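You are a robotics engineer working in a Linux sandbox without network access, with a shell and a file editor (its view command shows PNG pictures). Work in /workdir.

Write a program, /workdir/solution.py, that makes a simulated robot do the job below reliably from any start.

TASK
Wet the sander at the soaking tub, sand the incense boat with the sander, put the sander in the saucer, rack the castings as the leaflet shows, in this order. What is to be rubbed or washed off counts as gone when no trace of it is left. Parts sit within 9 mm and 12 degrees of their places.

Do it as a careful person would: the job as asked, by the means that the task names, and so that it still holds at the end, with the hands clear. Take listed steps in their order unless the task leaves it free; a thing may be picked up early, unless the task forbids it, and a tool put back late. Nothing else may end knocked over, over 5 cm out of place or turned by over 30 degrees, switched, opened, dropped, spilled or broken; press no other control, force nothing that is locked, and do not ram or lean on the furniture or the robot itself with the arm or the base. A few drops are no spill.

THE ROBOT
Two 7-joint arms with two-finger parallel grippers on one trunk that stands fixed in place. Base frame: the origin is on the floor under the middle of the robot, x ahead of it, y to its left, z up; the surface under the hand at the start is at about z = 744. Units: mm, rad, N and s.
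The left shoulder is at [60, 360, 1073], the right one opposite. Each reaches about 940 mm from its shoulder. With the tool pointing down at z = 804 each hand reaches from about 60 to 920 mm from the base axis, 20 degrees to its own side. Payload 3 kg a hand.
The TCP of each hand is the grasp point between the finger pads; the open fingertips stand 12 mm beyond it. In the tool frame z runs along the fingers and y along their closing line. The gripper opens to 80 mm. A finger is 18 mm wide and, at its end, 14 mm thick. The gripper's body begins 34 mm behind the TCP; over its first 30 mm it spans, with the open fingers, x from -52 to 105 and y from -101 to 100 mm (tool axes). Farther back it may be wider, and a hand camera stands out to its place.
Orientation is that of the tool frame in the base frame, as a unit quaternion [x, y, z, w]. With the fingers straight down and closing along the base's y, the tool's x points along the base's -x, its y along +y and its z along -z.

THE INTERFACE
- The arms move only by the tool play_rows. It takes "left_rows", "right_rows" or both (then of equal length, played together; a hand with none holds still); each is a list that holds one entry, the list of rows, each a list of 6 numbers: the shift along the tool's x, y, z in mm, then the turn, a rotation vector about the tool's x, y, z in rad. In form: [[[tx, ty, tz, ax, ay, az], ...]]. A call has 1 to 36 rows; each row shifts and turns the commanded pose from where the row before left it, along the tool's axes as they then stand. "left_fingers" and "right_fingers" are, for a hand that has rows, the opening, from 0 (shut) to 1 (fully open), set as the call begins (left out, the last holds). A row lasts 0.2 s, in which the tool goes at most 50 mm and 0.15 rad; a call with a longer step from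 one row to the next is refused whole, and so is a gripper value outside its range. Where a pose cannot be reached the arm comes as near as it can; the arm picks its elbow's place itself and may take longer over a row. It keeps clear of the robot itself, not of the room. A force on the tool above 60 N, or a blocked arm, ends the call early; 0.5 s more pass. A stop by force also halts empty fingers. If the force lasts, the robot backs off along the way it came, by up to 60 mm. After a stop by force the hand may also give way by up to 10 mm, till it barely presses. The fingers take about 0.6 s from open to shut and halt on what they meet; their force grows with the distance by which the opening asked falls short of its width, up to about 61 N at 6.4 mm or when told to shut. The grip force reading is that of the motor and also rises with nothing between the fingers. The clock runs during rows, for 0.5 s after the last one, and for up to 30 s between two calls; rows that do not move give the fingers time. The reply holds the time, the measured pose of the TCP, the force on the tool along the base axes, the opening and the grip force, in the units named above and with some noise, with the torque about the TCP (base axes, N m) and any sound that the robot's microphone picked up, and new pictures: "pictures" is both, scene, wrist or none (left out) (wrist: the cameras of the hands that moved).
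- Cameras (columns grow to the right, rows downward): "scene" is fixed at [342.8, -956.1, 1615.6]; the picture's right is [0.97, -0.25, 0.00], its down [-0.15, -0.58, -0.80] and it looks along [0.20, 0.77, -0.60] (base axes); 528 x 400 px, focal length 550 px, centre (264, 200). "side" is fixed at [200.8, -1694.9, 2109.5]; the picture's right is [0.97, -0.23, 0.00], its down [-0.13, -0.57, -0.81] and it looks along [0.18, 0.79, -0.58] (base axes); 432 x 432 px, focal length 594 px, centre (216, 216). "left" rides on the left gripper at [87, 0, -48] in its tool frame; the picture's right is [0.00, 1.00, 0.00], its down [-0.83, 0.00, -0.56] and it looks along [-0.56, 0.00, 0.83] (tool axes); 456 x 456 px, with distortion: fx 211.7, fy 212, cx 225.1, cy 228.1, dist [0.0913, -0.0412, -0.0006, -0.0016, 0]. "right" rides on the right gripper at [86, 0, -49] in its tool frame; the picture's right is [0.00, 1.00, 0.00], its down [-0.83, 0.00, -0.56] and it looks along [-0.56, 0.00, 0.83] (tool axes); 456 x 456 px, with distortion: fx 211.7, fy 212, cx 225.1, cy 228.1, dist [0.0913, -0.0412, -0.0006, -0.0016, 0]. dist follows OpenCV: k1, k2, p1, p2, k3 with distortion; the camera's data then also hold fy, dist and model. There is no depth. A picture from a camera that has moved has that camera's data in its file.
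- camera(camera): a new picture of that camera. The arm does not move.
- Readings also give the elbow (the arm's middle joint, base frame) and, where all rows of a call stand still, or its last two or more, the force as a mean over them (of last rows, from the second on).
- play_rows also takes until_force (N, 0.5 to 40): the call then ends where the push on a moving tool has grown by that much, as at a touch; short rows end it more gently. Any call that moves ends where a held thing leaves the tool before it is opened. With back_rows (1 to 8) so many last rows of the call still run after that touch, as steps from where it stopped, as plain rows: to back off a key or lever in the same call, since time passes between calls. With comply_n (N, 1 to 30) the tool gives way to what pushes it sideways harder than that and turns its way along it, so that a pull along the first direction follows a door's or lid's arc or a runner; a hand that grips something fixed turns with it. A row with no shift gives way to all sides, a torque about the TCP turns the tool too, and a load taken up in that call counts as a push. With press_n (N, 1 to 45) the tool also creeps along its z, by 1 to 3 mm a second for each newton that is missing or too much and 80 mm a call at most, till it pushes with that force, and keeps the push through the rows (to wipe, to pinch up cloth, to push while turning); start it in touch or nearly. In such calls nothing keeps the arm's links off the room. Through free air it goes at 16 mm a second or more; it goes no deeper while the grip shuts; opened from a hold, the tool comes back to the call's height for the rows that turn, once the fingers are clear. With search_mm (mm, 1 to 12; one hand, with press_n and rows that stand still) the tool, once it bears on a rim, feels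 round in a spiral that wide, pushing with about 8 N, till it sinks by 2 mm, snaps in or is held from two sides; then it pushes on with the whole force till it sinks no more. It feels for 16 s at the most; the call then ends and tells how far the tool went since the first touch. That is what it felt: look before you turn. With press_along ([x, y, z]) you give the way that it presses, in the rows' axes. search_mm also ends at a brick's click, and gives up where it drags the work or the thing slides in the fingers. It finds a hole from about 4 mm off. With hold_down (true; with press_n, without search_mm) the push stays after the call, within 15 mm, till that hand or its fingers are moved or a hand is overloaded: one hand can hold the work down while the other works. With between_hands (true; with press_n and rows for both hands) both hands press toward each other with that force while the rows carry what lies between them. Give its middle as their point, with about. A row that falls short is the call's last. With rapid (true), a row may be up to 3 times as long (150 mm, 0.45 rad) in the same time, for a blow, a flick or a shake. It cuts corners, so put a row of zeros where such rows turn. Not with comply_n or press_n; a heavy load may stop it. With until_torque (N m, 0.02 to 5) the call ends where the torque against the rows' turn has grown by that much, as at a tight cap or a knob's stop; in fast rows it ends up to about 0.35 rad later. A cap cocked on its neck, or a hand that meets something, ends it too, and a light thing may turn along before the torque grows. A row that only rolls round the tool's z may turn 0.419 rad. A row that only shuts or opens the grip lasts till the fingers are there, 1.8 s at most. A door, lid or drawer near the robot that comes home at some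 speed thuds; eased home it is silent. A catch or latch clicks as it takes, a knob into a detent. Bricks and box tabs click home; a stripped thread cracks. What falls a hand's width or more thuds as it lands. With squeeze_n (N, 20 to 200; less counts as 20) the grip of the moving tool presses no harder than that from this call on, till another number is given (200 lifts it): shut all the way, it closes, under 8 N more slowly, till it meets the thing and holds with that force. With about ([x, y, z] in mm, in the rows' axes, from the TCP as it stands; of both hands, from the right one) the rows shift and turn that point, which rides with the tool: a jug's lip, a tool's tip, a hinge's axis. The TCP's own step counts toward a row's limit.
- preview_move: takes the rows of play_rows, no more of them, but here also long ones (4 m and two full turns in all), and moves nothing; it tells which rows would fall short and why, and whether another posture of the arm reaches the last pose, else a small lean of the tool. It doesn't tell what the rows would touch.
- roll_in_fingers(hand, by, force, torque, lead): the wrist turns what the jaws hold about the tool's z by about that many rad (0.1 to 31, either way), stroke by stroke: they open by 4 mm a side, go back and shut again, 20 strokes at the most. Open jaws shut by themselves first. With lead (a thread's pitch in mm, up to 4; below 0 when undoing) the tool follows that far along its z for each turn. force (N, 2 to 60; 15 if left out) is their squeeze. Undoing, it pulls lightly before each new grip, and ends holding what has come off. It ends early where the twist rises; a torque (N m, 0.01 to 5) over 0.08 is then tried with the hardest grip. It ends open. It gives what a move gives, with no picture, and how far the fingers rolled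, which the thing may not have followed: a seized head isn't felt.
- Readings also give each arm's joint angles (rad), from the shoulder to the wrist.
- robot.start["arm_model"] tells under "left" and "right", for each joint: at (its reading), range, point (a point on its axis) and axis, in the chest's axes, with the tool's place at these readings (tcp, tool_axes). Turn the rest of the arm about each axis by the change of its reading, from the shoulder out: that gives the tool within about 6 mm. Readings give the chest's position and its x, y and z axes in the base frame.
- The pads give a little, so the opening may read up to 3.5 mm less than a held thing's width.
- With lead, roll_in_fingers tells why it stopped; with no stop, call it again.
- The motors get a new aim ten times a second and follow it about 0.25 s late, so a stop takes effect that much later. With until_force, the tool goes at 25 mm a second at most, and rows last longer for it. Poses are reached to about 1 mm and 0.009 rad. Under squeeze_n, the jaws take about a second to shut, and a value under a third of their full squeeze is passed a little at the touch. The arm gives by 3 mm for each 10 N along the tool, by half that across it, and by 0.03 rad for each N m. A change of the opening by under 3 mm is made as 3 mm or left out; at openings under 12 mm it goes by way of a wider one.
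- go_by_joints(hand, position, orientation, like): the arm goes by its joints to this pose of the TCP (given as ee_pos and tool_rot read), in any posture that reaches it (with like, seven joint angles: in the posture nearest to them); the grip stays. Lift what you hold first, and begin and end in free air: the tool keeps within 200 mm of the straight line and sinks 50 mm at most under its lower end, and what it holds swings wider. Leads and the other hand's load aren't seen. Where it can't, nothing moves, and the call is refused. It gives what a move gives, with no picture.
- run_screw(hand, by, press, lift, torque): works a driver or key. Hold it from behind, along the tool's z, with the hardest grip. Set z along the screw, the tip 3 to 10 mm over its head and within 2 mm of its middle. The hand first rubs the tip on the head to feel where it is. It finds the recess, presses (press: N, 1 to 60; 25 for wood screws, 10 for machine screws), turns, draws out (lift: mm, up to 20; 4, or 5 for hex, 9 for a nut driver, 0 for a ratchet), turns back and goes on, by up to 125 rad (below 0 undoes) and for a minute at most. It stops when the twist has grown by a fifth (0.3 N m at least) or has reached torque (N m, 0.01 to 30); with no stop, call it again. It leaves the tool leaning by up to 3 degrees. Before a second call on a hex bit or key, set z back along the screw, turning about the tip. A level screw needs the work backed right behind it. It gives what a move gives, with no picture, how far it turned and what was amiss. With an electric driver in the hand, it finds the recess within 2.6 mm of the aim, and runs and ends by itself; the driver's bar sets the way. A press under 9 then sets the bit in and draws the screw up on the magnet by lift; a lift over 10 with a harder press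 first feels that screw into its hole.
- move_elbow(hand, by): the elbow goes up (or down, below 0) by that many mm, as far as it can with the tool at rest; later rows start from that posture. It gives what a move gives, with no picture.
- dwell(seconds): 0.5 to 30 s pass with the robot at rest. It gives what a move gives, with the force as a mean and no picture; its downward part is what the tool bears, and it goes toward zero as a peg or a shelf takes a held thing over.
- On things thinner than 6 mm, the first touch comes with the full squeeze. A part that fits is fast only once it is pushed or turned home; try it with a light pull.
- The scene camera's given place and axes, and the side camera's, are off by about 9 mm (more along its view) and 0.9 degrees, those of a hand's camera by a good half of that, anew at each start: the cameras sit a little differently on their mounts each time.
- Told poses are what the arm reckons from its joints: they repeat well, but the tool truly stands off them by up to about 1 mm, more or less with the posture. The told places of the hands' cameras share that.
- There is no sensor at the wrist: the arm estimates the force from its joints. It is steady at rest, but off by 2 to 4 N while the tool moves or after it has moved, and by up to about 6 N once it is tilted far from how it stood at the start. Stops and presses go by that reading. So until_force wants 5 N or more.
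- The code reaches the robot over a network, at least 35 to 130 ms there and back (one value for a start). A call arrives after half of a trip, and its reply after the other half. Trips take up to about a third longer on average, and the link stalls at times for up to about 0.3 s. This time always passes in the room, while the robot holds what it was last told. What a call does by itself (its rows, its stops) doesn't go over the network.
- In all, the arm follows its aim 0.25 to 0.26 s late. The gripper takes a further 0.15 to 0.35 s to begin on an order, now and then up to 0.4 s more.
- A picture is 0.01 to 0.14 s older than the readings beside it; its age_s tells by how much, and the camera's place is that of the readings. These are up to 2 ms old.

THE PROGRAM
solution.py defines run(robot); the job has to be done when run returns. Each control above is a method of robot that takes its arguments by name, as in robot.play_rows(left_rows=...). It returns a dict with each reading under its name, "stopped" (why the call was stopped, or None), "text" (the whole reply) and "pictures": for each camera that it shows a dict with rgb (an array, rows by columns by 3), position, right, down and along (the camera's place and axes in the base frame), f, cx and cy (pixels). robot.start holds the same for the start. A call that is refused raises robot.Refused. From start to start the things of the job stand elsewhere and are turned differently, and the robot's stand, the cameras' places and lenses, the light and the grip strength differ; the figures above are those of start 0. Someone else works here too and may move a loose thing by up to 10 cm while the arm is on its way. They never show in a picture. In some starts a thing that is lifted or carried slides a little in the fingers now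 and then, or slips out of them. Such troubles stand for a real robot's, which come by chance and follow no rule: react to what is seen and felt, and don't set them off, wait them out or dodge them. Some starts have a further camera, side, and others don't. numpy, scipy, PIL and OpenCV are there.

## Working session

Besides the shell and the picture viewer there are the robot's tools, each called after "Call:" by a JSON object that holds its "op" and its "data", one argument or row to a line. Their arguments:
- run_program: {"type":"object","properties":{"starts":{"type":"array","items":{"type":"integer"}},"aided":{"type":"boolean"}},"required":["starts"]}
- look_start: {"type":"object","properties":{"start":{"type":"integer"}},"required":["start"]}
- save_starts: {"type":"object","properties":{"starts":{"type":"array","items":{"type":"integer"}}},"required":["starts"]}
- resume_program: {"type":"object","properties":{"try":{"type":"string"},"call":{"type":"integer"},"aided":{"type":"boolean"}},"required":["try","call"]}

Start 0 reads:
t: 0.0
left_ee_pos: [492.9, 226.9, 1060.6]
left_tool_rot: [0.0, 1.0, 0.0, 0.0]
left_force: [0.0, 0.0, 0.0]
left_ft_torque: [0.0, 0.0, 0.0]
left_gripper_width: 80.0
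left_gripper_force: 0.1
left_joint angles: [0.133, -0.274, 0.159, 2.396, 0.051, 1.016, 0.258]
left_elbow: [50.9, 347.9, 1398.9]
right_ee_pos: [657.9, -132.0, 1111.9]
right_tool_rot: [-0.001, 1.0, -0.001, 0.0]
right_force: [0.0, 0.0, 0.0]
right_ft_torque: [0.0, 0.0, 0.0]
right_gripper_width: 80.0
right_gripper_force: 0.0
right_joint angles: [0.274, 0.262, 0.103, 1.62, -0.03, 1.262, 0.38]
right_elbow: [213.0, -308.0, 1357.0]
chest position: [-0.2, -0.1, 1073.0]
chest axes: [[1.0, 0.0, 0.0], [0.0, 1.0, 0.0], [0.0, 0.0, 1.0]]
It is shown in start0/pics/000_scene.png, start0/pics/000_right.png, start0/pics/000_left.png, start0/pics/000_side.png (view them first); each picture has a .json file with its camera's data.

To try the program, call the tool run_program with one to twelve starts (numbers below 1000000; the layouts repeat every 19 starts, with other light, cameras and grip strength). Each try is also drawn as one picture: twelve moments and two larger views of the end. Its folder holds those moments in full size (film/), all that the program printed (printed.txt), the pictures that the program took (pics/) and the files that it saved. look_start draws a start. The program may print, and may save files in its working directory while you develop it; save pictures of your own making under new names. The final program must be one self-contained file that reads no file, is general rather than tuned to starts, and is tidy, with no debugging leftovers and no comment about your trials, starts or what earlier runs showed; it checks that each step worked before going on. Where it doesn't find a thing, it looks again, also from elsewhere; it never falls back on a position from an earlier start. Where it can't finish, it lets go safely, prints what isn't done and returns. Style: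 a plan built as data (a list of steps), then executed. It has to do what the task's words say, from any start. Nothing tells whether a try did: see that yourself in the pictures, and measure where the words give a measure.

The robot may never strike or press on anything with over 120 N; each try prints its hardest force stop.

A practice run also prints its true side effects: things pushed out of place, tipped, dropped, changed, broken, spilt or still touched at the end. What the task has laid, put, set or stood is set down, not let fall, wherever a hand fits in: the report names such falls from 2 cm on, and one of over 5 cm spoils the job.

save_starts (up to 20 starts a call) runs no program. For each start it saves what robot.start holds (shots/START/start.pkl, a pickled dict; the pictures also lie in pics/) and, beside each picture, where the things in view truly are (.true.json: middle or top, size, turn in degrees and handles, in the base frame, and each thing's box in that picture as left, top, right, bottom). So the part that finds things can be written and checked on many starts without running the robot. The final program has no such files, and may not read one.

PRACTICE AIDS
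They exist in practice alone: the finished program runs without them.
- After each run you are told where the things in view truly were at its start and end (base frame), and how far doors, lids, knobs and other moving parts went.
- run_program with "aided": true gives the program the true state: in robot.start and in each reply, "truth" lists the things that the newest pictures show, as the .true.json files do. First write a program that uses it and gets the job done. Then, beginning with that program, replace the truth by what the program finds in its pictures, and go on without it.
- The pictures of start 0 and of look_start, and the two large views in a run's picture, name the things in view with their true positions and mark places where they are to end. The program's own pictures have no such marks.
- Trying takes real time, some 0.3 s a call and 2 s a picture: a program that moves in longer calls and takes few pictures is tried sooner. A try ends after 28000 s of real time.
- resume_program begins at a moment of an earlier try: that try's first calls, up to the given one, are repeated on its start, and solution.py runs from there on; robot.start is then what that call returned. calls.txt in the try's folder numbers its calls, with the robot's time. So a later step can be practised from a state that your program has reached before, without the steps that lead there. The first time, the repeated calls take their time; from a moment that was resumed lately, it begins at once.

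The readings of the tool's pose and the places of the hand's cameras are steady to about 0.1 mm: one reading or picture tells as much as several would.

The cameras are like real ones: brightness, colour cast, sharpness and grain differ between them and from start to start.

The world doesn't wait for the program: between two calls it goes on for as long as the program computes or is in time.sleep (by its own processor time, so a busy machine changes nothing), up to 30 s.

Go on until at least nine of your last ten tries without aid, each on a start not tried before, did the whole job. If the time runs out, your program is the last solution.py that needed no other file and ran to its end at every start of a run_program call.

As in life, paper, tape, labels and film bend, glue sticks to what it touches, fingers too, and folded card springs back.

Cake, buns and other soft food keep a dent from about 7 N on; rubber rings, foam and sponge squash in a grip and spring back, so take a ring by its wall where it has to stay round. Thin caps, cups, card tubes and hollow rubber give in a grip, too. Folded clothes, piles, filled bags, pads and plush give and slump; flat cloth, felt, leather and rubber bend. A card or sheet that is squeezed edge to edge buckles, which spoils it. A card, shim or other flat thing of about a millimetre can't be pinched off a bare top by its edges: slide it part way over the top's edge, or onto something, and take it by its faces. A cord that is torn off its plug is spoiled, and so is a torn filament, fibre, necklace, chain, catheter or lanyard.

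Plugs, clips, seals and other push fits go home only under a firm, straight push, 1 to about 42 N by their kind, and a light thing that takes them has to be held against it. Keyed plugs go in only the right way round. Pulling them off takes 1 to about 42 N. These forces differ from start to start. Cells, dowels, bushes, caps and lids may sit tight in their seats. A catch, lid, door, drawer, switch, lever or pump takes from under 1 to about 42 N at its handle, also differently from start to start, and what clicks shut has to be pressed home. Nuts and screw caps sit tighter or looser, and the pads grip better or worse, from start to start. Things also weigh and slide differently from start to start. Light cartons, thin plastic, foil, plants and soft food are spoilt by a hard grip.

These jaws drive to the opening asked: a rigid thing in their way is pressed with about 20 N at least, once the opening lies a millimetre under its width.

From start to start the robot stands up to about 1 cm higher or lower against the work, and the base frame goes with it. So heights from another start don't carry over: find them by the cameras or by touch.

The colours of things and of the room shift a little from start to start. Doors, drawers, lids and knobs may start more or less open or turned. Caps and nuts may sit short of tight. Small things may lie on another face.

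```bash
cd /workdir; ls -laR . | head -50; cat start0/pics/*.json; nproc; free -g; python3 -c "import cv2, numpy, scipy, sys; print(cv2.__version__, numpy.__version__, scipy.__version__, sys.version)"
```

```text
.:
total 16
drwxr-xr-x  4 agent agent 4096 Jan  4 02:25 .
drwxr-xr-x 22 root  root  4096 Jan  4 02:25 ..
drwxr-xr-x  2 agent agent 4096 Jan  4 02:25 pics
drwxr-xr-x  3 agent agent 4096 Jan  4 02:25 start0

./pics:
total 8
drwxr-xr-x 2 agent agent 4096 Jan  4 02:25 .
drwxr-xr-x 4 agent agent 4096 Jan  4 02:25 ..

./start0:
total 12
drwxr-xr-x 3 agent agent 4096 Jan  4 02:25 .
drwxr-xr-x 4 agent agent 4096 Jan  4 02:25 ..
drwxr-xr-x 2 agent agent 4096 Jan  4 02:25 pics

./start0/pics:
total 1192
drwxr-xr-x 2 agent agent   4096 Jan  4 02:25 .
drwxr-xr-x 3 agent agent   4096 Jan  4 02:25 ..
-rw-r--r-- 1 agent agent    272 Jan  1  1970 000_left.json
-rw-r--r-- 1 agent agent 296258 Jan  1  1970 000_left.png
-rw-r--r-- 1 agent agent    275 Jan  1  1970 000_right.json
-rw-r--r-- 1 agent agent 271161 Jan  1  1970 000_right.png
-rw-r--r-- 1 agent agent    194 Jan  1  1970 000_scene.json
-rw-r--r-- 1 agent agent 307412 Jan  1  1970 000_scene.png
-rw-r--r-- 1 agent agent    197 Jan  1  1970 000_side.json
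-rw-r--r-- 1 agent agent 309316 Jan  1  1970 000_side.png
{"position": [405.4, 228.2, 1109.2], "right": [0.0002, 1.0, -0.0002], "down": [0.8264, -0.0, 0.5631], "along": [0.5631, -0.0003, -0.8264], "f": 211.7, "cx": 225.1, "cy": 228.1, "fy": 212.0, "dist": [0.0913, -0.0412, -0.0006, -0.0016, 0], "model": "radial", "age_s": 0.017}{"position": [573.5, -132.7, 1159.1], "right": [-0.0018, 1.0, -0.0007], "down": [0.8259, 0.0019, 0.5637], "along": [0.5637, 0.0004, -0.8259], "f": 211.7, "cx": 225.1, "cy": 228.1, "fy": 212.0, "dist": [0.0913, -0.0412, -0.0006, -0.0016, 0], "model": "radial", "age_s": 0.033}{"position": [342.8, -956.1, 1615.6], "right": [0.9677, -0.2519, 0.0], "down": [-0.1519, -0.5835, -0.7977], "along": [0.201, 0.772, -0.603], "f": 549.5, "cx": 264.0, "cy": 200.0, "age_s": 0.016}{"position": [200.8, -1694.9, 2109.5], "right": [0.9742, -0.2258, 0.0], "down": [-0.131, -0.5652, -0.8145], "along": [0.1839, 0.7934, -0.5802], "f": 593.5, "cx": 216.0, "cy": 216.0, "age_s": 0.052}2
               total        used        free      shared  buff/cache   available
Mem:               3           0           3           0           0           3
Swap:              0           0           0
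4.12.0 2.3.5 1.16.1 3.13.15 (main, Aug  5 2026, 12:25:43) [GCC 15.3.0]
```

View /workdir/start0/pics/000_scene.png

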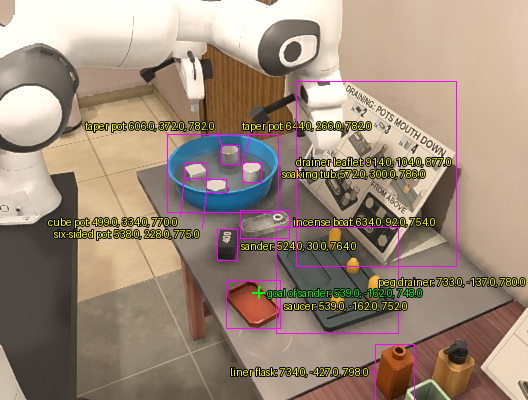

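View /workdir/start0/pics/000_right.png

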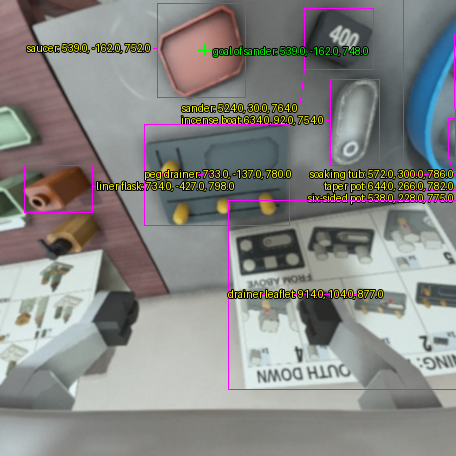

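View /workdir/start0/pics/000_left.png

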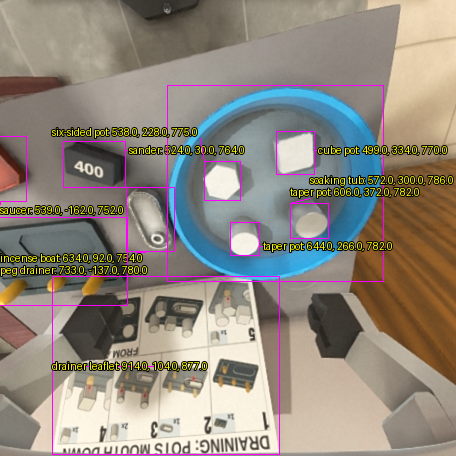

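View /workdir/start0/pics/000_side.png

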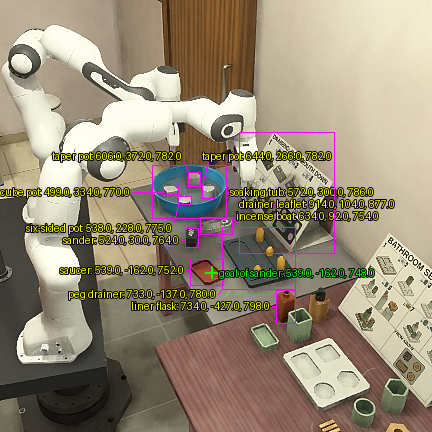

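Call:
{"op": "save_starts", "data": {
  "starts": [0,1,2,3,4,5,6,7,8,9,10,11,12,13,14,15,16,17,18,19]
}}

```text
shots/0: start.pkl, pics/000_scene.true.json, pics/000_right.true.json, pics/000_left.true.json, pics/000_side.true.json
shots/1: start.pkl, pics/000_scene.true.json, pics/000_right.true.json, pics/000_left.true.json, pics/000_side.true.json
shots/2: start.pkl, pics/000_scene.true.json, pics/000_right.true.json, pics/000_left.true.json, pics/000_side.true.json
shots/3: start.pkl, pics/000_scene.true.json, pics/000_right.true.json, pics/000_left.true.json, pics/000_side.true.json
shots/4: start.pkl, pics/000_scene.true.json, pics/000_right.true.json, pics/000_left.true.json, pics/000_side.true.json
shots/5: start.pkl, pics/000_scene.true.json, pics/000_right.true.json, pics/000_left.true.json, pics/000_side.true.json
shots/6: start.pkl, pics/000_scene.true.json, pics/000_right.true.json, pics/000_left.true.json, pics/000_side.true.json
shots/7: start.pkl, pics/000_scene.true.json, pics/000_right.true.json, pics/000_left.true.json, pics/000_side.true.json
shots/8: start.pkl, pics/000_scene.true.json, pics/000_right.true.json, pics/000_left.true.json, pics/000_side.true.json
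shots/9: start.pkl, pics/000_scene.true.json, pics/000_right.true.json, pics/000_left.true.json, pics/000_side.true.json
shots/10: start.pkl, pics/000_scene.true.json, pics/000_right.true.json, pics/000_left.true.json, pics/000_side.true.json
shots/11: start.pkl, pics/000_scene.true.json, pics/000_right.true.json, pics/000_left.true.json, pics/000_side.true.json
shots/12: start.pkl, pics/000_scene.true.json, pics/000_right.true.json, pics/000_left.true.json, pics/000_side.true.json
shots/13: start.pkl, pics/000_scene.true.json, pics/000_right.true.json, pics/000_left.true.json, pics/000_side.true.json
shots/14: start.pkl, pics/000_scene.true.json, pics/000_right.true.json, pics/000_left.true.json, pics/000_side.true.json
shots/15: start.pkl, pics/000_scene.true.json, pics/000_right.true.json, pics/000_left.true.json, pics/000_side.true.json
shots/16: start.pkl, pics/000_scene.true.json, pics/000_right.true.json, pics/000_left.true.json, pics/000_side.true.json
shots/17: start.pkl, pics/000_scene.true.json, pics/000_right.true.json, pics/000_left.true.json, pics/000_side.true.json
shots/18: start.pkl, pics/000_scene.true.json, pics/000_right.true.json, pics/000_left.true.json, pics/000_side.true.json
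shots/19: start.pkl, pics/000_scene.true.json, pics/000_right.true.json, pics/000_left.true.json, pics/000_side.true.json
```

```bash
cd /workdir; ls -R shots/0 shots/1; cat shots/0/pics/000_scene.true.json; echo; cat shots/0/pics/000_side.true.json; python3 -c "
import pickle
s=pickle.load(open('shots/0/start.pkl','rb'))
for k,v in s.items():
    if k=='pictures':
        for c,p in v.items(): print(c,{a:(b if a!='rgb' else b.shape) for a,b in p.items()})
    else: print(k,repr(v))
"
```

```text
shots/0:
pics
start.pkl

shots/0/pics:
000_left.json
000_left.png
000_left.true.json
000_right.json
000_right.png
000_right.true.json
000_scene.json
000_scene.png
000_scene.true.json
000_side.json
000_side.png
000_side.true.json

shots/1:
pics
start.pkl

shots/1/pics:
000_left.json
000_left.png
000_left.true.json
000_right.json
000_right.png
000_right.true.json
000_scene.json
000_scene.png
000_scene.true.json
000_side.json
000_side.png
000_side.true.json
{"time_s": 0.0, "things": [{"name": "sander", "centre": [524.0, 30.0, 764.0], "size": [70.0, 42.0, 40.0], "yaw": 71.0, "tilt": 0, "foot_top_z": [744.0, 784.0], "box": [217, 229, 237, 260]}, {"name": "soaking tub", "centre": [572.0, 300.0, 786.0], "size": [302.0, 302.0, 83.0], "yaw": 105.0, "tilt": 0, "foot_top_z": [744.0, 827.0], "box": [167, 134, 278, 212]}, {"name": "incense boat", "centre": [634.0, 92.0, 754.0], "size": [130.0, 56.0, 20.0], "yaw": 9.0, "tilt": 0, "foot_top_z": [744.0, 764.0], "box": [240, 210, 289, 238]}, {"name": "saucer", "top": [539.0, -162.0, 748.0], "size": [104.0, 64.0], "yaw": 110.0}, {"name": "peg drainer", "centre": [733.0, -137.0, 780.0], "size": [260.0, 175.0, 72.0], "yaw": -83.0, "tilt": 0, "foot_top_z": [744.0, 816.0], "box": [276, 227, 398, 333]}, {"name": "taper pot", "centre": [644.0, 266.0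, 782.0], "size": [50.0, 49.0, 68.0], "yaw": 105.0, "tilt": 180, "foot_top_z": [748.0, 816.0], "box": [242, 162, 261, 182]}, {"name": "taper pot", "centre": [606.0, 372.0, 782.0], "size": [50.0, 49.0, 68.0], "yaw": 105.0, "tilt": 180, "foot_top_z": [748.0, 816.0], "box": [221, 145, 239, 164]}, {"name": "cube pot", "centre": [499.0, 334.0, 770.0], "size": [48.0, 48.0, 44.0], "yaw": 105.0, "tilt": 180, "foot_top_z": [748.0, 792.0], "box": [184, 163, 206, 178]}, {"name": "six-sided pot", "centre": [538.0, 228.0, 775.0], "size": [50.0, 58.0, 54.0], "yaw": 105.0, "tilt": 180, "foot_top_z": [748.0, 802.0], "box": [206, 179, 226, 192]}, {"name": "saucer", "centre": [539.0, -162.0, 752.0], "size": [116.0, 76.0, 16.0], "yaw": -70.0, "tilt": 0, "foot_top_z": [744.0, 760.0], "box": [226, 280, 280, 328]}, {"name": "liner flask", "centre": [734.0, -427.0, 798.0], "size": [44.0, 44.0, 108.0], "yaw": -79.0, "tilt": 0, "foot_top_z": [744.0, 852.0], "box": [375, 344, 414, 400]}, {"name": "drainer leaflet", "centre": [914.0, 104.0, 877.0], "size": [420.0, 193.0, 265.0], "yaw": -79.0, "tilt": 0, "foot_top_z": [744.0, 1010.0], "box": [296, 81, 456, 266]}]}
{"time_s": 0.0, "things": [{"name": "sander", "centre": [524.0, 30.0, 764.0], "size": [70.0, 42.0, 40.0], "yaw": 71.0, "tilt": 0, "foot_top_z": [744.0, 784.0], "box": [185, 228, 198, 247]}, {"name": "soaking tub", "centre": [572.0, 300.0, 786.0], "size": [302.0, 302.0, 83.0], "yaw": 105.0, "tilt": 0, "foot_top_z": [744.0, 827.0], "box": [152, 165, 226, 218]}, {"name": "incense boat", "centre": [634.0, 92.0, 754.0], "size": [130.0, 56.0, 20.0], "yaw": 9.0, "tilt": 0, "foot_top_z": [744.0, 764.0], "box": [200, 217, 232, 234]}, {"name": "saucer", "top": [539.0, -162.0, 748.0], "size": [104.0, 64.0], "yaw": 110.0}, {"name": "peg drainer", "centre":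 [733.0, -137.0, 780.0], "size": [260.0, 175.0, 72.0], "yaw": -83.0, "tilt": 0, "foot_top_z": [744.0, 816.0], "box": [222, 227, 295, 289]}, {"name": "taper pot", "centre": [644.0, 266.0, 782.0], "size": [50.0, 49.0, 68.0], "yaw": 105.0, "tilt": 180, "foot_top_z": [748.0, 816.0], "box": [202, 185, 215, 198]}, {"name": "taper pot", "centre": [606.0, 372.0, 782.0], "size": [50.0, 49.0, 68.0], "yaw": 105.0, "tilt": 180, "foot_top_z": [748.0, 816.0], "box": [188, 172, 200, 186]}, {"name": "cube pot", "centre": [499.0, 334.0, 770.0], "size": [48.0, 48.0, 44.0], "yaw": 105.0, "tilt": 180, "foot_top_z": [748.0, 792.0], "box": [163, 185, 178, 194]}, {"name": "six-sided pot", "centre": [538.0, 228.0, 775.0], "size": [50.0, 58.0, 54.0], "yaw": 105.0, "tilt": 180, "foot_top_z": [748.0, 802.0], "box": [178, 196, 191, 204]}, {"name": "saucer", "centre": [539.0, -162.0, 752.0], "size": [116.0, 76.0, 16.0], "yaw": -70.0, "tilt": 0, "foot_top_z": [744.0, 760.0], "box": [190, 259, 223, 285]}, {"name": "liner flask", "centre": [734.0, -427.0, 798.0], "size": [44.0, 44.0, 108.0], "yaw": -79.0, "tilt": 0, "foot_top_z": [744.0, 852.0], "box": [276, 290, 295, 323]}, {"name": "drainer leaflet", "centre": [914.0, 104.0, 877.0], "size": [420.0, 193.0, 265.0], "yaw": -79.0, "tilt": 0, "foot_top_z": [744.0, 1010.0], "box": [239, 132, 334, 253]}]}stopped None
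text 't: 0.0\nleft_ee_pos: [492.9, 226.9, 1060.6]\nleft_tool_rot: [0.0, 1.0, 0.0, 0.0]\nleft_force: [0.0, 0.0, 0.0]\nleft_ft_torque: [0.0, 0.0, 0.0]\nleft_gripper_width: 80.0\nleft_gripper_force: 0.1\nleft_joint angles: [0.133, -0.274, 0.159, 2.396, 0.051, 1.016, 0.258]\nleft_elbow: [50.9, 347.9, 1398.9]\nright_ee_pos: [657.9, -132.0, 1111.9]\nright_tool_rot: [-0.001, 1.0, -0.001, 0.0]\nright_force: [0.0, 0.0, 0.0]\nright_ft_torque: [0.0, 0.0, 0.0]\nright_gripper_width: 80.0\nright_gripper_force: 0.0\nright_joint angles: [0.274, 0.262, 0.103, 1.62, -0.03, 1.262, 0.38]\nright_elbow: [213.0, -308.0, 1357.0]\nchest position: [-0.2, -0.1, 1073.0]\nchest axes: [[1.0, 0.0, 0.0], [0.0, 1.0, 0.0], [0.0, 0.0, 1.0]]'
t 0.0
left_ee_pos [492.9, 226.9, 1060.6]
left_tool_rot [0.0, 1.0, 0.0, 0.0]
left_force [0.0, 0.0, 0.0]
left_ft_torque [0.0, 0.0, 0.0]
left_gripper_width 80.0
left_gripper_force 0.1
left_joint angles [0.133, -0.274, 0.159, 2.396, 0.051, 1.016, 0.258]
left_elbow [50.9, 347.9, 1398.9]
right_ee_pos [657.9, -132.0, 1111.9]
right_tool_rot [-0.001, 1.0, -0.001, 0.0]
right_force [0.0, 0.0, 0.0]
right_ft_torque [0.0, 0.0, 0.0]
right_gripper_width 80.0
right_gripper_force 0.0
right_joint angles [0.274, 0.262, 0.103, 1.62, -0.03, 1.262, 0.38]
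right_elbow [213.0, -308.0, 1357.0]
chest position [-0.2, -0.1, 1073.0]
chest axes [[1.0, 0.0, 0.0], [0.0, 1.0, 0.0], [0.0, 0.0, 1.0]]
scene {'position': array([ 342.8, -956.1, 1615.6]), 'right': array([ 0.9677, -0.2519,  0.    ]), 'down': array([-0.1519, -0.5835, -0.7977]), 'along': array([ 0.201,  0.772, -0.603]), 'f': 549.5, 'cx': 264.0, 'cy': 200.0, 'age_s': 0.016, 'rgb': (400, 528, 3)}
right {'position': array([ 573.5, -132.7, 1159.1]), 'right': array([-1.8e-03,  1.0e+00, -7.0e-04]), 'down': array([0.8259, 0.0019, 0.5637]), 'along': array([ 5.637e-01,  4.000e-04, -8.259e-01]), 'f': 211.7, 'cx': 225.1, 'cy': 228.1, 'fy': 212.0, 'dist': array([ 0.0913, -0.0412, -0.0006, -0.0016,  0.    ]), 'model': 'radial', 'age_s': 0.033, 'rgb': (456, 456, 3)}
left {'position': array([ 405.4,  228.2, 1109.2]), 'right': array([ 2.e-04,  1.e+00, -2.e-04]), 'down': array([ 0.8264, -0.    ,  0.5631]), 'along': array([ 5.631e-01, -3.000e-04, -8.264e-01]), 'f': 211.7, 'cx': 225.1, 'cy': 228.1, 'fy': 212.0, 'dist': array([ 0.0913, -0.0412, -0.0006, -0.0016,  0.    ]), 'model': 'radial', 'age_s': 0.017, 'rgb': (456, 456, 3)}
side {'position': array([  200.8, -1694.9,  2109.5]), 'right': array([ 0.9742, -0.2258,  0.    ]), 'down': array([-0.131 , -0.5652, -0.8145]), 'along': array([ 0.1839,  0.7934, -0.5802]), 'f': 593.5, 'cx': 216.0, 'cy': 216.0, 'age_s': 0.052, 'rgb': (432, 432, 3)}
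arm_model {'left': {'at': [0.13177, -0.27437, 0.15865, 2.39616, 0.05096, 1.01665, 0.25813], 'range': [[-2.86234, 2.86234], [-1.72788, 1.72788], [-2.86234, 2.86234], [0.10472, 3.03687], [-2.86234, 2.86234], [-0.57596, 3.12414], [-3.64774, 2.07694]], 'point': [[60.0, 360.0, 0.0], [60.0, 360.0, 0.0], [-24.9, 371.3, 304.2], [51.1, 348.0, 326.3], [407.8, 249.6, 194.4], [407.8, 249.6, 194.4], [492.9, 227.1, 87.4]], 'axis': [[0.0, 0.0, -1.0], [0.1315, 0.9913, 0.0], [0.2686, -0.0356, -0.9626], [0.2806, 0.9589, 0.0428], [-0.8223, 0.2172, 0.5259], [0.255, 0.9669, -0.0005], [-0.0002, 0.0006, 1.0]], 'slides': [False, False, False, False, False, False, False], 'tcp': [492.9, 227.0, -12.6], 'tool_axes': [[-1.0, -0.0003, -0.0002], [-0.0003, 1.0, -0.0006], [0.0002, -0.0006, -1.0]]}, 'right': {'at': [0.27437, 0.26145, 0.1028, 1.61984, -0.0295, 1.26135, 0.38048], 'range': [[-2.86234, 2.86234], [-1.72788, 1.72788], [-2.86234, 2.86234], [0.10472, 3.03687], [-2.86234, 2.86234], [-0.57596, 3.12414], [-3.64774, 2.07694]], 'point': [[60.0, -360.0, 0.0], [60.0, -360.0, 0.0], [138.6, -337.9, 305.3], [212.7, -308.2, 284.0], [576.2, -164.6, 245.7], [576.2, -164.6, 245.7], [657.9, -131.9, 138.8]], 'axis': [[0.0, 0.0, 1.0], [-0.271, 0.9626, 0.0], [0.2489, 0.0701, 0.966], [-0.365, 0.9306, 0.0265], [0.8838, 0.3553, -0.3043], [-0.3734, 0.9277, -0.0015], [0.0008, -0.0013, -1.0]], 'slides': [False, False, False, False, False, False, False], 'tcp': [658.0, -132.0, 38.8], 'tool_axes': [[-1.0, -0.0023, -0.0008], [-0.0023, 1.0, -0.0013], [0.0008, -0.0013, -1.0]]}}
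```

```bash
cd /workdir; mkdir -p view dev; cat > dev/summ.py <<'E'
import json,glob,sys,pickle
for s in map(int,sys.argv[1:]):
    seen={}
    for f in glob.glob(f'shots/{s}/pics/*.true.json'):
        for t in json.load(open(f))['things']:
            k=(t['name'],tuple(t.get('centre',t.get('top'))))
            seen.setdefault(k,[t,[]])[1].append(f.split('_')[-1][:2])
    st=pickle.load(open(f'shots/{s}/start.pkl','rb'))
    print('== start',s,list(st['pictures']),st['left_ee_pos'],st['right_ee_pos'],st['pictures']['scene']['position'])
    for k in sorted(seen):
        t=dict(seen[k][0]); t.pop('box',None)
        print('  ',*[v for v in t.values()],','.join(seen[k][1]))
E
python3 dev/summ.py 0 1 2 3 4 5 6 7 8 9
```

```text
== start 0 ['scene', 'right', 'left', 'side'] [492.9, 226.9, 1060.6] [657.9, -132.0, 1111.9] [ 342.8 -956.1 1615.6]
   cube pot [499.0, 334.0, 770.0] [48.0, 48.0, 44.0] 105.0 180 [748.0, 792.0] si,sc,ri,le
   drainer leaflet [914.0, 104.0, 877.0] [420.0, 193.0, 265.0] -79.0 0 [744.0, 1010.0] si,sc,ri,le
   incense boat [634.0, 92.0, 754.0] [130.0, 56.0, 20.0] 9.0 0 [744.0, 764.0] si,sc,ri,le
   liner flask [734.0, -427.0, 798.0] [44.0, 44.0, 108.0] -79.0 0 [744.0, 852.0] si,sc,ri,le
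   peg drainer [733.0, -137.0, 780.0] [260.0, 175.0, 72.0] -83.0 0 [744.0, 816.0] si,sc,ri,le
   sander [524.0, 30.0, 764.0] [70.0, 42.0, 40.0] 71.0 0 [744.0, 784.0] si,sc,ri,le
   saucer [539.0, -162.0, 748.0] [104.0, 64.0] 110.0 si,sc,ri,le
   saucer [539.0, -162.0, 752.0] [116.0, 76.0, 16.0] -70.0 0 [744.0, 760.0] si,sc,ri,le
   six-sided pot [538.0, 228.0, 775.0] [50.0, 58.0, 54.0] 105.0 180 [748.0, 802.0] si,sc,ri,le
   soaking tub [572.0, 300.0, 786.0] [302.0, 302.0, 83.0] 105.0 0 [744.0, 827.0] si,sc,ri,le
   taper pot [606.0, 372.0, 782.0] [50.0, 49.0, 68.0] 105.0 180 [748.0, 816.0] si,sc,ri,le
   taper pot [644.0, 266.0, 782.0] [50.0, 49.0, 68.0] 105.0 180 [748.0, 816.0] si,sc,ri,le
== start 1 ['scene', 'right', 'left', 'side'] [543.8, 183.7, 1049.6] [566.6, -342.1, 1068.5] [ 108.2 -649.9 1530.7]
   cube pot [507.0, 254.0, 770.0] [48.0, 48.0, 44.0] 92.0 180 [748.0, 792.0] si,sc,ri,le
   dispenser sleeve [618.0, -637.0, 787.0] [56.0, 56.0, 85.0] -88.0 0 [744.0, 829.0] si,sc,ri,le
   drainer leaflet [862.0, -39.0, 877.0] [420.0, 193.0, 265.0] -85.0 0 [744.0, 1010.0] si,sc,ri,le
   incense boat [624.0, -93.0, 754.0] [130.0, 56.0, 20.0] -26.0 0 [744.0, 764.0] si,sc,ri,le
   liner flask [616.0, -552.0, 798.0] [44.0, 44.0, 108.0] -88.0 0 [744.0, 852.0] si,sc,ri,le
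   peg drainer [668.0, -370.0, 780.0] [260.0, 175.0, 72.0] 2.0 0 [744.0, 816.0] si,sc,ri,le
   pump stand [717.0, -589.0, 783.0] [50.0, 50.0, 78.0] -88.0 0 [744.0, 822.0] si,sc,ri,le
   sander [493.0, -41.0, 764.0] [70.0, 42.0, 40.0] 56.0 0 [744.0, 784.0] si,sc,ri,le
   saucer [479.0, -272.0, 748.0] [104.0, 64.0] 89.0 si,sc,ri,le
   saucer [479.0, -272.0, 752.0] [116.0, 76.0, 16.0] -91.0 0 [744.0, 760.0] si,sc,ri,le
   six-sided pot [520.0, 142.0, 775.0] [50.0, 58.0, 54.0] 92.0 180 [748.0, 802.0] si,sc,ri,le
   soaking tub [569.0, 205.0, 786.0] [302.0, 302.0, 83.0] 92.0 0 [744.0, 827.0] si,sc,ri,le
   soap holder [513.0, -615.0, 756.0] [90.0, 56.0, 24.0] -88.0 0 [744.0, 768.0] si,sc,ri,le
   soap pump [707.0, -590.0, 806.0] [32.0, 52.0, 108.0] -88.0 0 [752.0, 860.0] si,sc,ri,le
   taper pot [619.0, 267.0, 782.0] [50.0, 49.0, 68.0] 92.0 180 [748.0, 816.0] si,sc,ri,le
   taper pot [632.0, 155.0, 782.0] [50.0, 49.0, 68.0] 92.0 180 [748.0, 816.0] si,sc,ri,le
== start 2 ['scene', 'right', 'left', 'side'] [528.8, 305.2, 1123.9] [634.9, -273.4, 1090.4] [ 871.  -631.6 1541.8]
   cube pot [557.0, 297.0, 772.0] [48.0, 48.0, 44.0] 100.0 180 [750.0, 794.0] si,sc,ri,le
   incense boat [762.0, 40.0, 756.0] [130.0, 56.0, 20.0] -122.0 0 [746.0, 766.0] si,sc,ri,le
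   liner flask [776.0, -487.0, 800.0] [44.0, 44.0, 108.0] -80.0 0 [746.0, 854.0] si,sc,ri,le
   peg drainer [760.0, -237.0, 782.0] [260.0, 175.0, 72.0] -88.0 0 [746.0, 818.0] si,sc,ri,le
   sander [552.0, 19.0, 766.0] [70.0, 42.0, 40.0] 152.0 0 [746.0, 786.0] si,sc,ri,le
   saucer [561.0, -114.0, 749.0] [104.0, 64.0] -97.0 si,sc,ri,le
   saucer [561.0, -114.0, 754.0] [116.0, 76.0, 16.0] 83.0 0 [746.0, 762.0] si,sc,ri,le
   six-sided pot [585.0, 187.0, 777.0] [50.0, 58.0, 54.0] 100.0 180 [750.0, 804.0] si,sc,ri,le
   soaking tub [626.0, 256.0, 787.0] [302.0, 302.0, 83.0] 100.0 0 [746.0, 828.0] si,sc,ri,le
   soap holder [682.0, -564.0, 758.0] [90.0, 56.0, 24.0] -80.0 0 [746.0, 770.0] si,sc,ri,le
   soap pump [871.0, -512.0, 808.0] [32.0, 52.0, 108.0] -80.0 0 [754.0, 862.0] si,sc,ri,le
   taper pot [666.0, 325.0, 784.0] [50.0, 49.0, 68.0] 100.0 180 [750.0, 818.0] si,sc,ri,le
   taper pot [695.0, 215.0, 784.0] [50.0, 49.0, 68.0] 100.0 180 [750.0, 818.0] si,sc,ri,le
== start 3 ['scene', 'right', 'left', 'side'] [513.0, 183.3, 1121.7] [534.5, -226.9, 1131.8] [ 484.7 -685.2 1627.7]
   cube pot [662.0, 244.0, 757.0] [48.0, 48.0, 44.0] 99.0 180 [735.0, 779.0] si,sc,ri,le
   incense boat [807.0, -54.0, 741.0] [130.0, 56.0, 20.0] 34.0 0 [731.0, 751.0] si,sc,ri,le
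   peg drainer [833.0, -339.0, 767.0] [260.0, 175.0, 72.0] -91.0 0 [731.0, 803.0] si,sc,ri,le
   sander [635.0, -33.0, 751.0] [70.0, 42.0, 40.0] 174.0 0 [731.0, 771.0] si,sc,ri,le
   saucer [646.0, -235.0, 735.0] [104.0, 64.0] 86.0 si,sc,ri,le
   saucer [646.0, -235.0, 739.0] [116.0, 76.0, 16.0] -94.0 0 [731.0, 747.0] si,sc,ri,le
   six-sided pot [689.0, 134.0, 762.0] [50.0, 58.0, 54.0] 99.0 180 [735.0, 789.0] si,sc,ri,le
   soaking tub [730.0, 203.0, 773.0] [302.0, 302.0, 83.0] 99.0 0 [731.0, 814.0] si,sc,ri,le
   taper pot [772.0, 271.0, 769.0] [50.0, 49.0, 68.0] 99.0 180 [735.0, 803.0] si,sc,ri,le
   taper pot [799.0, 162.0, 769.0] [50.0, 49.0, 68.0] 99.0 180 [735.0, 803.0] si,sc,ri,le
== start 4 ['scene', 'right', 'left', 'side'] [446.6, 523.8, 1120.5] [486.1, -416.9, 1049.5] [ 898.3  684.4 1574.2]
   cube pot [565.0, 90.0, 771.0] [48.0, 48.0, 44.0] 80.0 180 [749.0, 793.0] si,sc,ri,le
   dispenser sleeve [454.0, -771.0, 787.0] [56.0, 56.0, 85.0] -102.0 0 [745.0, 830.0] si,sc,ri,le
   drainer leaflet [842.0, -256.0, 878.0] [420.0, 193.0, 265.0] -102.0 0 [745.0, 1010.0] si,sc,ri,le
   incense boat [610.0, -226.0, 755.0] [130.0, 56.0, 20.0] 136.0 0 [745.0, 765.0] si,sc,ri,le
   liner flask [472.0, -688.0, 799.0] [44.0, 44.0, 108.0] -102.0 0 [745.0, 853.0] si,sc,ri,le
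   peg drainer [580.0, -460.0, 781.0] [260.0, 175.0, 72.0] -107.0 0 [745.0, 817.0] si,sc,ri,le
   pump stand [561.0, -747.0, 784.0] [50.0, 50.0, 78.0] -102.0 0 [745.0, 823.0] si,sc,ri,le
   sander [488.0, -177.0, 765.0] [70.0, 42.0, 40.0] -151.0 0 [745.0, 785.0] si,sc,ri,le
   saucer [379.0, -380.0, 748.0] [104.0, 64.0] 85.0 si,sc,ri,le
   saucer [379.0, -380.0, 753.0] [116.0, 76.0, 16.0] -95.0 0 [745.0, 761.0] si,sc,ri,le
   six-sided pot [555.0, -23.0, 776.0] [50.0, 58.0, 54.0] 80.0 180 [749.0, 803.0] si,sc,ri,le
   soaking tub [616.0, 29.0, 786.0] [302.0, 302.0, 83.0] 80.0 0 [745.0, 828.0] si,sc,ri,le
   soap holder [357.0, -725.0, 757.0] [90.0, 56.0, 24.0] -102.0 0 [745.0, 769.0] si,sc,ri,le
   soap pump [552.0, -745.0, 807.0] [32.0, 52.0, 108.0] -102.0 0 [753.0, 861.0] si,sc,ri,le
   taper pot [667.0, -33.0, 783.0] [50.0, 49.0, 68.0] 80.0 180 [749.0, 817.0] si,sc,ri,le
   taper pot [677.0, 80.0, 783.0] [50.0, 49.0, 68.0] 80.0 180 [749.0, 817.0] si,sc,ri,le
== start 5 ['scene', 'right', 'left', 'side'] [560.3, 260.8, 1152.6] [541.2, -197.6, 1155.0] [ 725.3 -626.4 1542.3]
   cube pot [517.0, 337.0, 773.0] [48.0, 48.0, 44.0] 101.0 180 [751.0, 795.0] si,sc,ri,le
   incense boat [727.0, 80.0, 757.0] [130.0, 56.0, 20.0] 21.0 0 [747.0, 767.0] si,sc,ri,le
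   peg drainer [729.0, -179.0, 783.0] [260.0, 175.0, 72.0] -92.0 0 [747.0, 819.0] si,sc,ri,le
   sander [565.0, 79.0, 767.0] [70.0, 42.0, 40.0] 59.0 0 [747.0, 787.0] si,sc,ri,le
   saucer [537.0, -95.0, 750.0] [104.0, 64.0] 102.0 si,sc,ri,le
   saucer [537.0, -95.0, 755.0] [116.0, 76.0, 16.0] -78.0 0 [747.0, 763.0] si,sc,ri,le
   six-sided pot [549.0, 229.0, 778.0] [50.0, 58.0, 54.0] 101.0 180 [751.0, 805.0] si,sc,ri,le
   soaking tub [587.0, 299.0, 788.0] [302.0, 302.0, 83.0] 101.0 0 [747.0, 830.0] si,sc,ri,le
   taper pot [625.0, 369.0, 785.0] [50.0, 49.0, 68.0] 101.0 180 [751.0, 819.0] si,sc,ri,le
   taper pot [657.0, 261.0, 785.0] [50.0, 49.0, 68.0] 101.0 180 [751.0, 819.0] si,sc,ri,le
== start 6 ['scene', 'right', 'left', 'side'] [490.5, 249.6, 1100.9] [562.5, -208.0, 1136.0] [ 296.5 -983.4 1574.6]
   cube pot [472.0, 330.0, 775.0] [48.0, 48.0, 44.0] 99.0 180 [753.0, 797.0] si,sc,ri,le
   incense boat [724.0, 54.0, 759.0] [130.0, 56.0, 20.0] -98.0 0 [749.0, 769.0] si,sc,ri,le
   liner flask [719.0, -437.0, 803.0] [44.0, 44.0, 108.0] -78.0 0 [749.0, 857.0] si,sc,ri,le
   peg drainer [727.0, -172.0, 785.0] [260.0, 175.0, 72.0] -75.0 0 [749.0, 821.0] si,sc,ri,le
   sander [595.0, 23.0, 769.0] [70.0, 42.0, 40.0] 112.0 0 [749.0, 789.0] si,sc,ri,le
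   saucer [548.0, -144.0, 752.0] [104.0, 64.0] 101.0 si,sc,ri,le
   saucer [548.0, -144.0, 757.0] [116.0, 76.0, 16.0] -79.0 0 [749.0, 765.0] si,sc,ri,le
   six-sided pot [499.0, 220.0, 780.0] [50.0, 58.0, 54.0] 99.0 180 [753.0, 807.0] si,sc,ri,le
   soaking tub [540.0, 289.0, 790.0] [302.0, 302.0, 83.0] 99.0 0 [749.0, 831.0] si,sc,ri,le
   taper pot [582.0, 357.0, 787.0] [50.0, 49.0, 68.0] 99.0 180 [753.0, 821.0] si,sc,ri,le
   taper pot [609.0, 247.0, 787.0] [50.0, 49.0, 68.0] 99.0 180 [753.0, 821.0] si,sc,ri,le
== start 7 ['scene', 'right', 'left', 'side'] [536.4, 157.1, 1104.2] [488.8, -269.2, 1125.8] [ 197.8 -856.9 1406.6]
   cube pot [529.0, 180.0, 776.0] [48.0, 48.0, 44.0] 91.0 180 [754.0, 798.0] si,sc,ri,le
   incense boat [561.0, -72.0, 760.0] [130.0, 56.0, 20.0] -176.0 0 [750.0, 770.0] si,sc,ri,le
   peg drainer [656.0, -405.0, 786.0] [260.0, 175.0, 72.0] -88.0 0 [750.0, 822.0] si,sc,ri,le
   sander [624.0, -167.0, 770.0] [70.0, 42.0, 40.0] 178.0 0 [750.0, 790.0] si,sc,ri,le
   saucer [487.0, -340.0, 753.0] [104.0, 64.0] 80.0 si,sc,ri,le
   saucer [487.0, -340.0, 758.0] [116.0, 76.0, 16.0] -100.0 0 [750.0, 766.0] si,sc,ri,le
   six-sided pot [540.0, 67.0, 781.0] [50.0, 58.0, 54.0] 91.0 180 [754.0, 808.0] si,sc,ri,le
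   soaking tub [591.0, 129.0, 791.0] [302.0, 302.0, 83.0] 91.0 0 [750.0, 832.0] si,sc,ri,le
   taper pot [642.0, 191.0, 788.0] [50.0, 49.0, 68.0] 91.0 180 [754.0, 822.0] si,sc,ri,le
   taper pot [653.0, 78.0, 788.0] [50.0, 49.0, 68.0] 91.0 180 [754.0, 822.0] si,sc,ri,le
== start 8 ['scene', 'right', 'left', 'side'] [418.4, 577.7, 1073.6] [487.8, -295.4, 1053.9] [ 158.3  798.6 1995. ]
   cube pot [669.0, 152.0, 771.0] [48.0, 48.0, 44.0] 84.0 180 [749.0, 793.0] si,sc,ri,le
   incense boat [746.0, -174.0, 755.0] [130.0, 56.0, 20.0] -31.0 0 [745.0, 765.0] si,sc,ri,le
   peg drainer [753.0, -395.0, 781.0] [260.0, 175.0, 72.0] -103.0 0 [745.0, 817.0] si,sc,ri,le
   sander [613.0, -123.0, 765.0] [70.0, 42.0, 40.0] -157.0 0 [745.0, 785.0] si,sc,ri,le
   saucer [595.0, -301.0, 748.0] [104.0, 64.0] 90.0 si,sc,ri,le
   saucer [595.0, -301.0, 753.0] [116.0, 76.0, 16.0] -90.0 0 [745.0, 761.0] si,sc,ri,le
   six-sided pot [666.0, 39.0, 776.0] [50.0, 58.0, 54.0] 84.0 180 [749.0, 803.0] si,sc,ri,le
   soaking tub [724.0, 94.0, 786.0] [302.0, 302.0, 83.0] 84.0 0 [745.0, 827.0] si,sc,ri,le
   taper pot [780.0, 36.0, 783.0] [50.0, 49.0, 68.0] 84.0 180 [749.0, 817.0] si,sc,ri,le
   taper pot [782.0, 150.0, 783.0] [50.0, 49.0, 68.0] 84.0 180 [749.0, 817.0] si,sc,ri,le
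== start 9 ['scene', 'right', 'left', 'side'] [529.2, -5.2, 1092.8] [376.3, -368.6, 1070.0] [ 237.  -756.9 1543.3]
   cube pot [628.0, 85.0, 767.0] [48.0, 48.0, 44.0] 87.0 180 [745.0, 789.0] si,sc,ri,le
   incense boat [737.0, -295.0, 751.0] [130.0, 56.0, 20.0] -3.0 0 [741.0, 761.0] si,sc,ri,le
   peg drainer [703.0, -482.0, 777.0] [260.0, 175.0, 72.0] -97.0 0 [741.0, 813.0] si,sc,ri,le
   sander [582.0, -214.0, 761.0] [70.0, 42.0, 40.0] -21.0 0 [741.0, 781.0] si,sc,ri,le
   saucer [536.0, -358.0, 745.0] [104.0, 64.0] 87.0 si,sc,ri,le
   saucer [536.0, -358.0, 749.0] [116.0, 76.0, 16.0] -93.0 0 [741.0, 757.0] si,sc,ri,le
   six-sided pot [631.0, -28.0, 772.0] [50.0, 58.0, 54.0] 87.0 180 [745.0, 799.0] si,sc,ri,le
   soaking tub [686.0, 30.0, 783.0] [302.0, 302.0, 83.0] 87.0 0 [741.0, 824.0] si,sc,ri,le
   taper pot [741.0, 89.0, 779.0] [50.0, 49.0, 68.0] 87.0 180 [745.0, 813.0] si,sc,ri,le
   taper pot [744.0, -24.0, 779.0] [50.0, 49.0, 68.0] 87.0 180 [745.0, 813.0] si,sc,ri,le
```

```bash
cd /workdir; cat > dev/mont.py <<'E'
import sys,cv2,numpy as np
def mont(ims,cols,out,scale=1):
    h=max(i.shape[0] for i in ims); w=max(i.shape[1] for i in ims)
    rows=(len(ims)+cols-1)//cols
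    M=np.zeros((rows*h,cols*w,3),np.uint8)
    for k,i in enumerate(ims):
        if i.ndim==2: i=cv2.cvtColor(i,cv2.COLOR_GRAY2BGR)
        M[k//cols*h:k//cols*h+i.shape[0],k%cols*w:k%cols*w+i.shape[1]]=i
    if scale!=1: M=cv2.resize(M,None,fx=scale,fy=scale,interpolation=cv2.INTER_CUBIC if scale>1 else cv2.INTER_AREA)
    cv2.imwrite(out,M)
if __name__=='__main__':
    mont([cv2.imread(f) for f in sys.argv[4:]],int(sys.argv[2]),sys.argv[1],float(sys.argv[3]))
E
python3 dev/mont.py view/m1.png 3 1 shots/{1,2,3,4,5,6,7,8,9}/pics/000_scene.png; python3 dev/mont.py view/m2.png 3 1 shots/{10,11,12,13,14,15,16,17,18}/pics/000_scene.png
```

```text
(no output)
```

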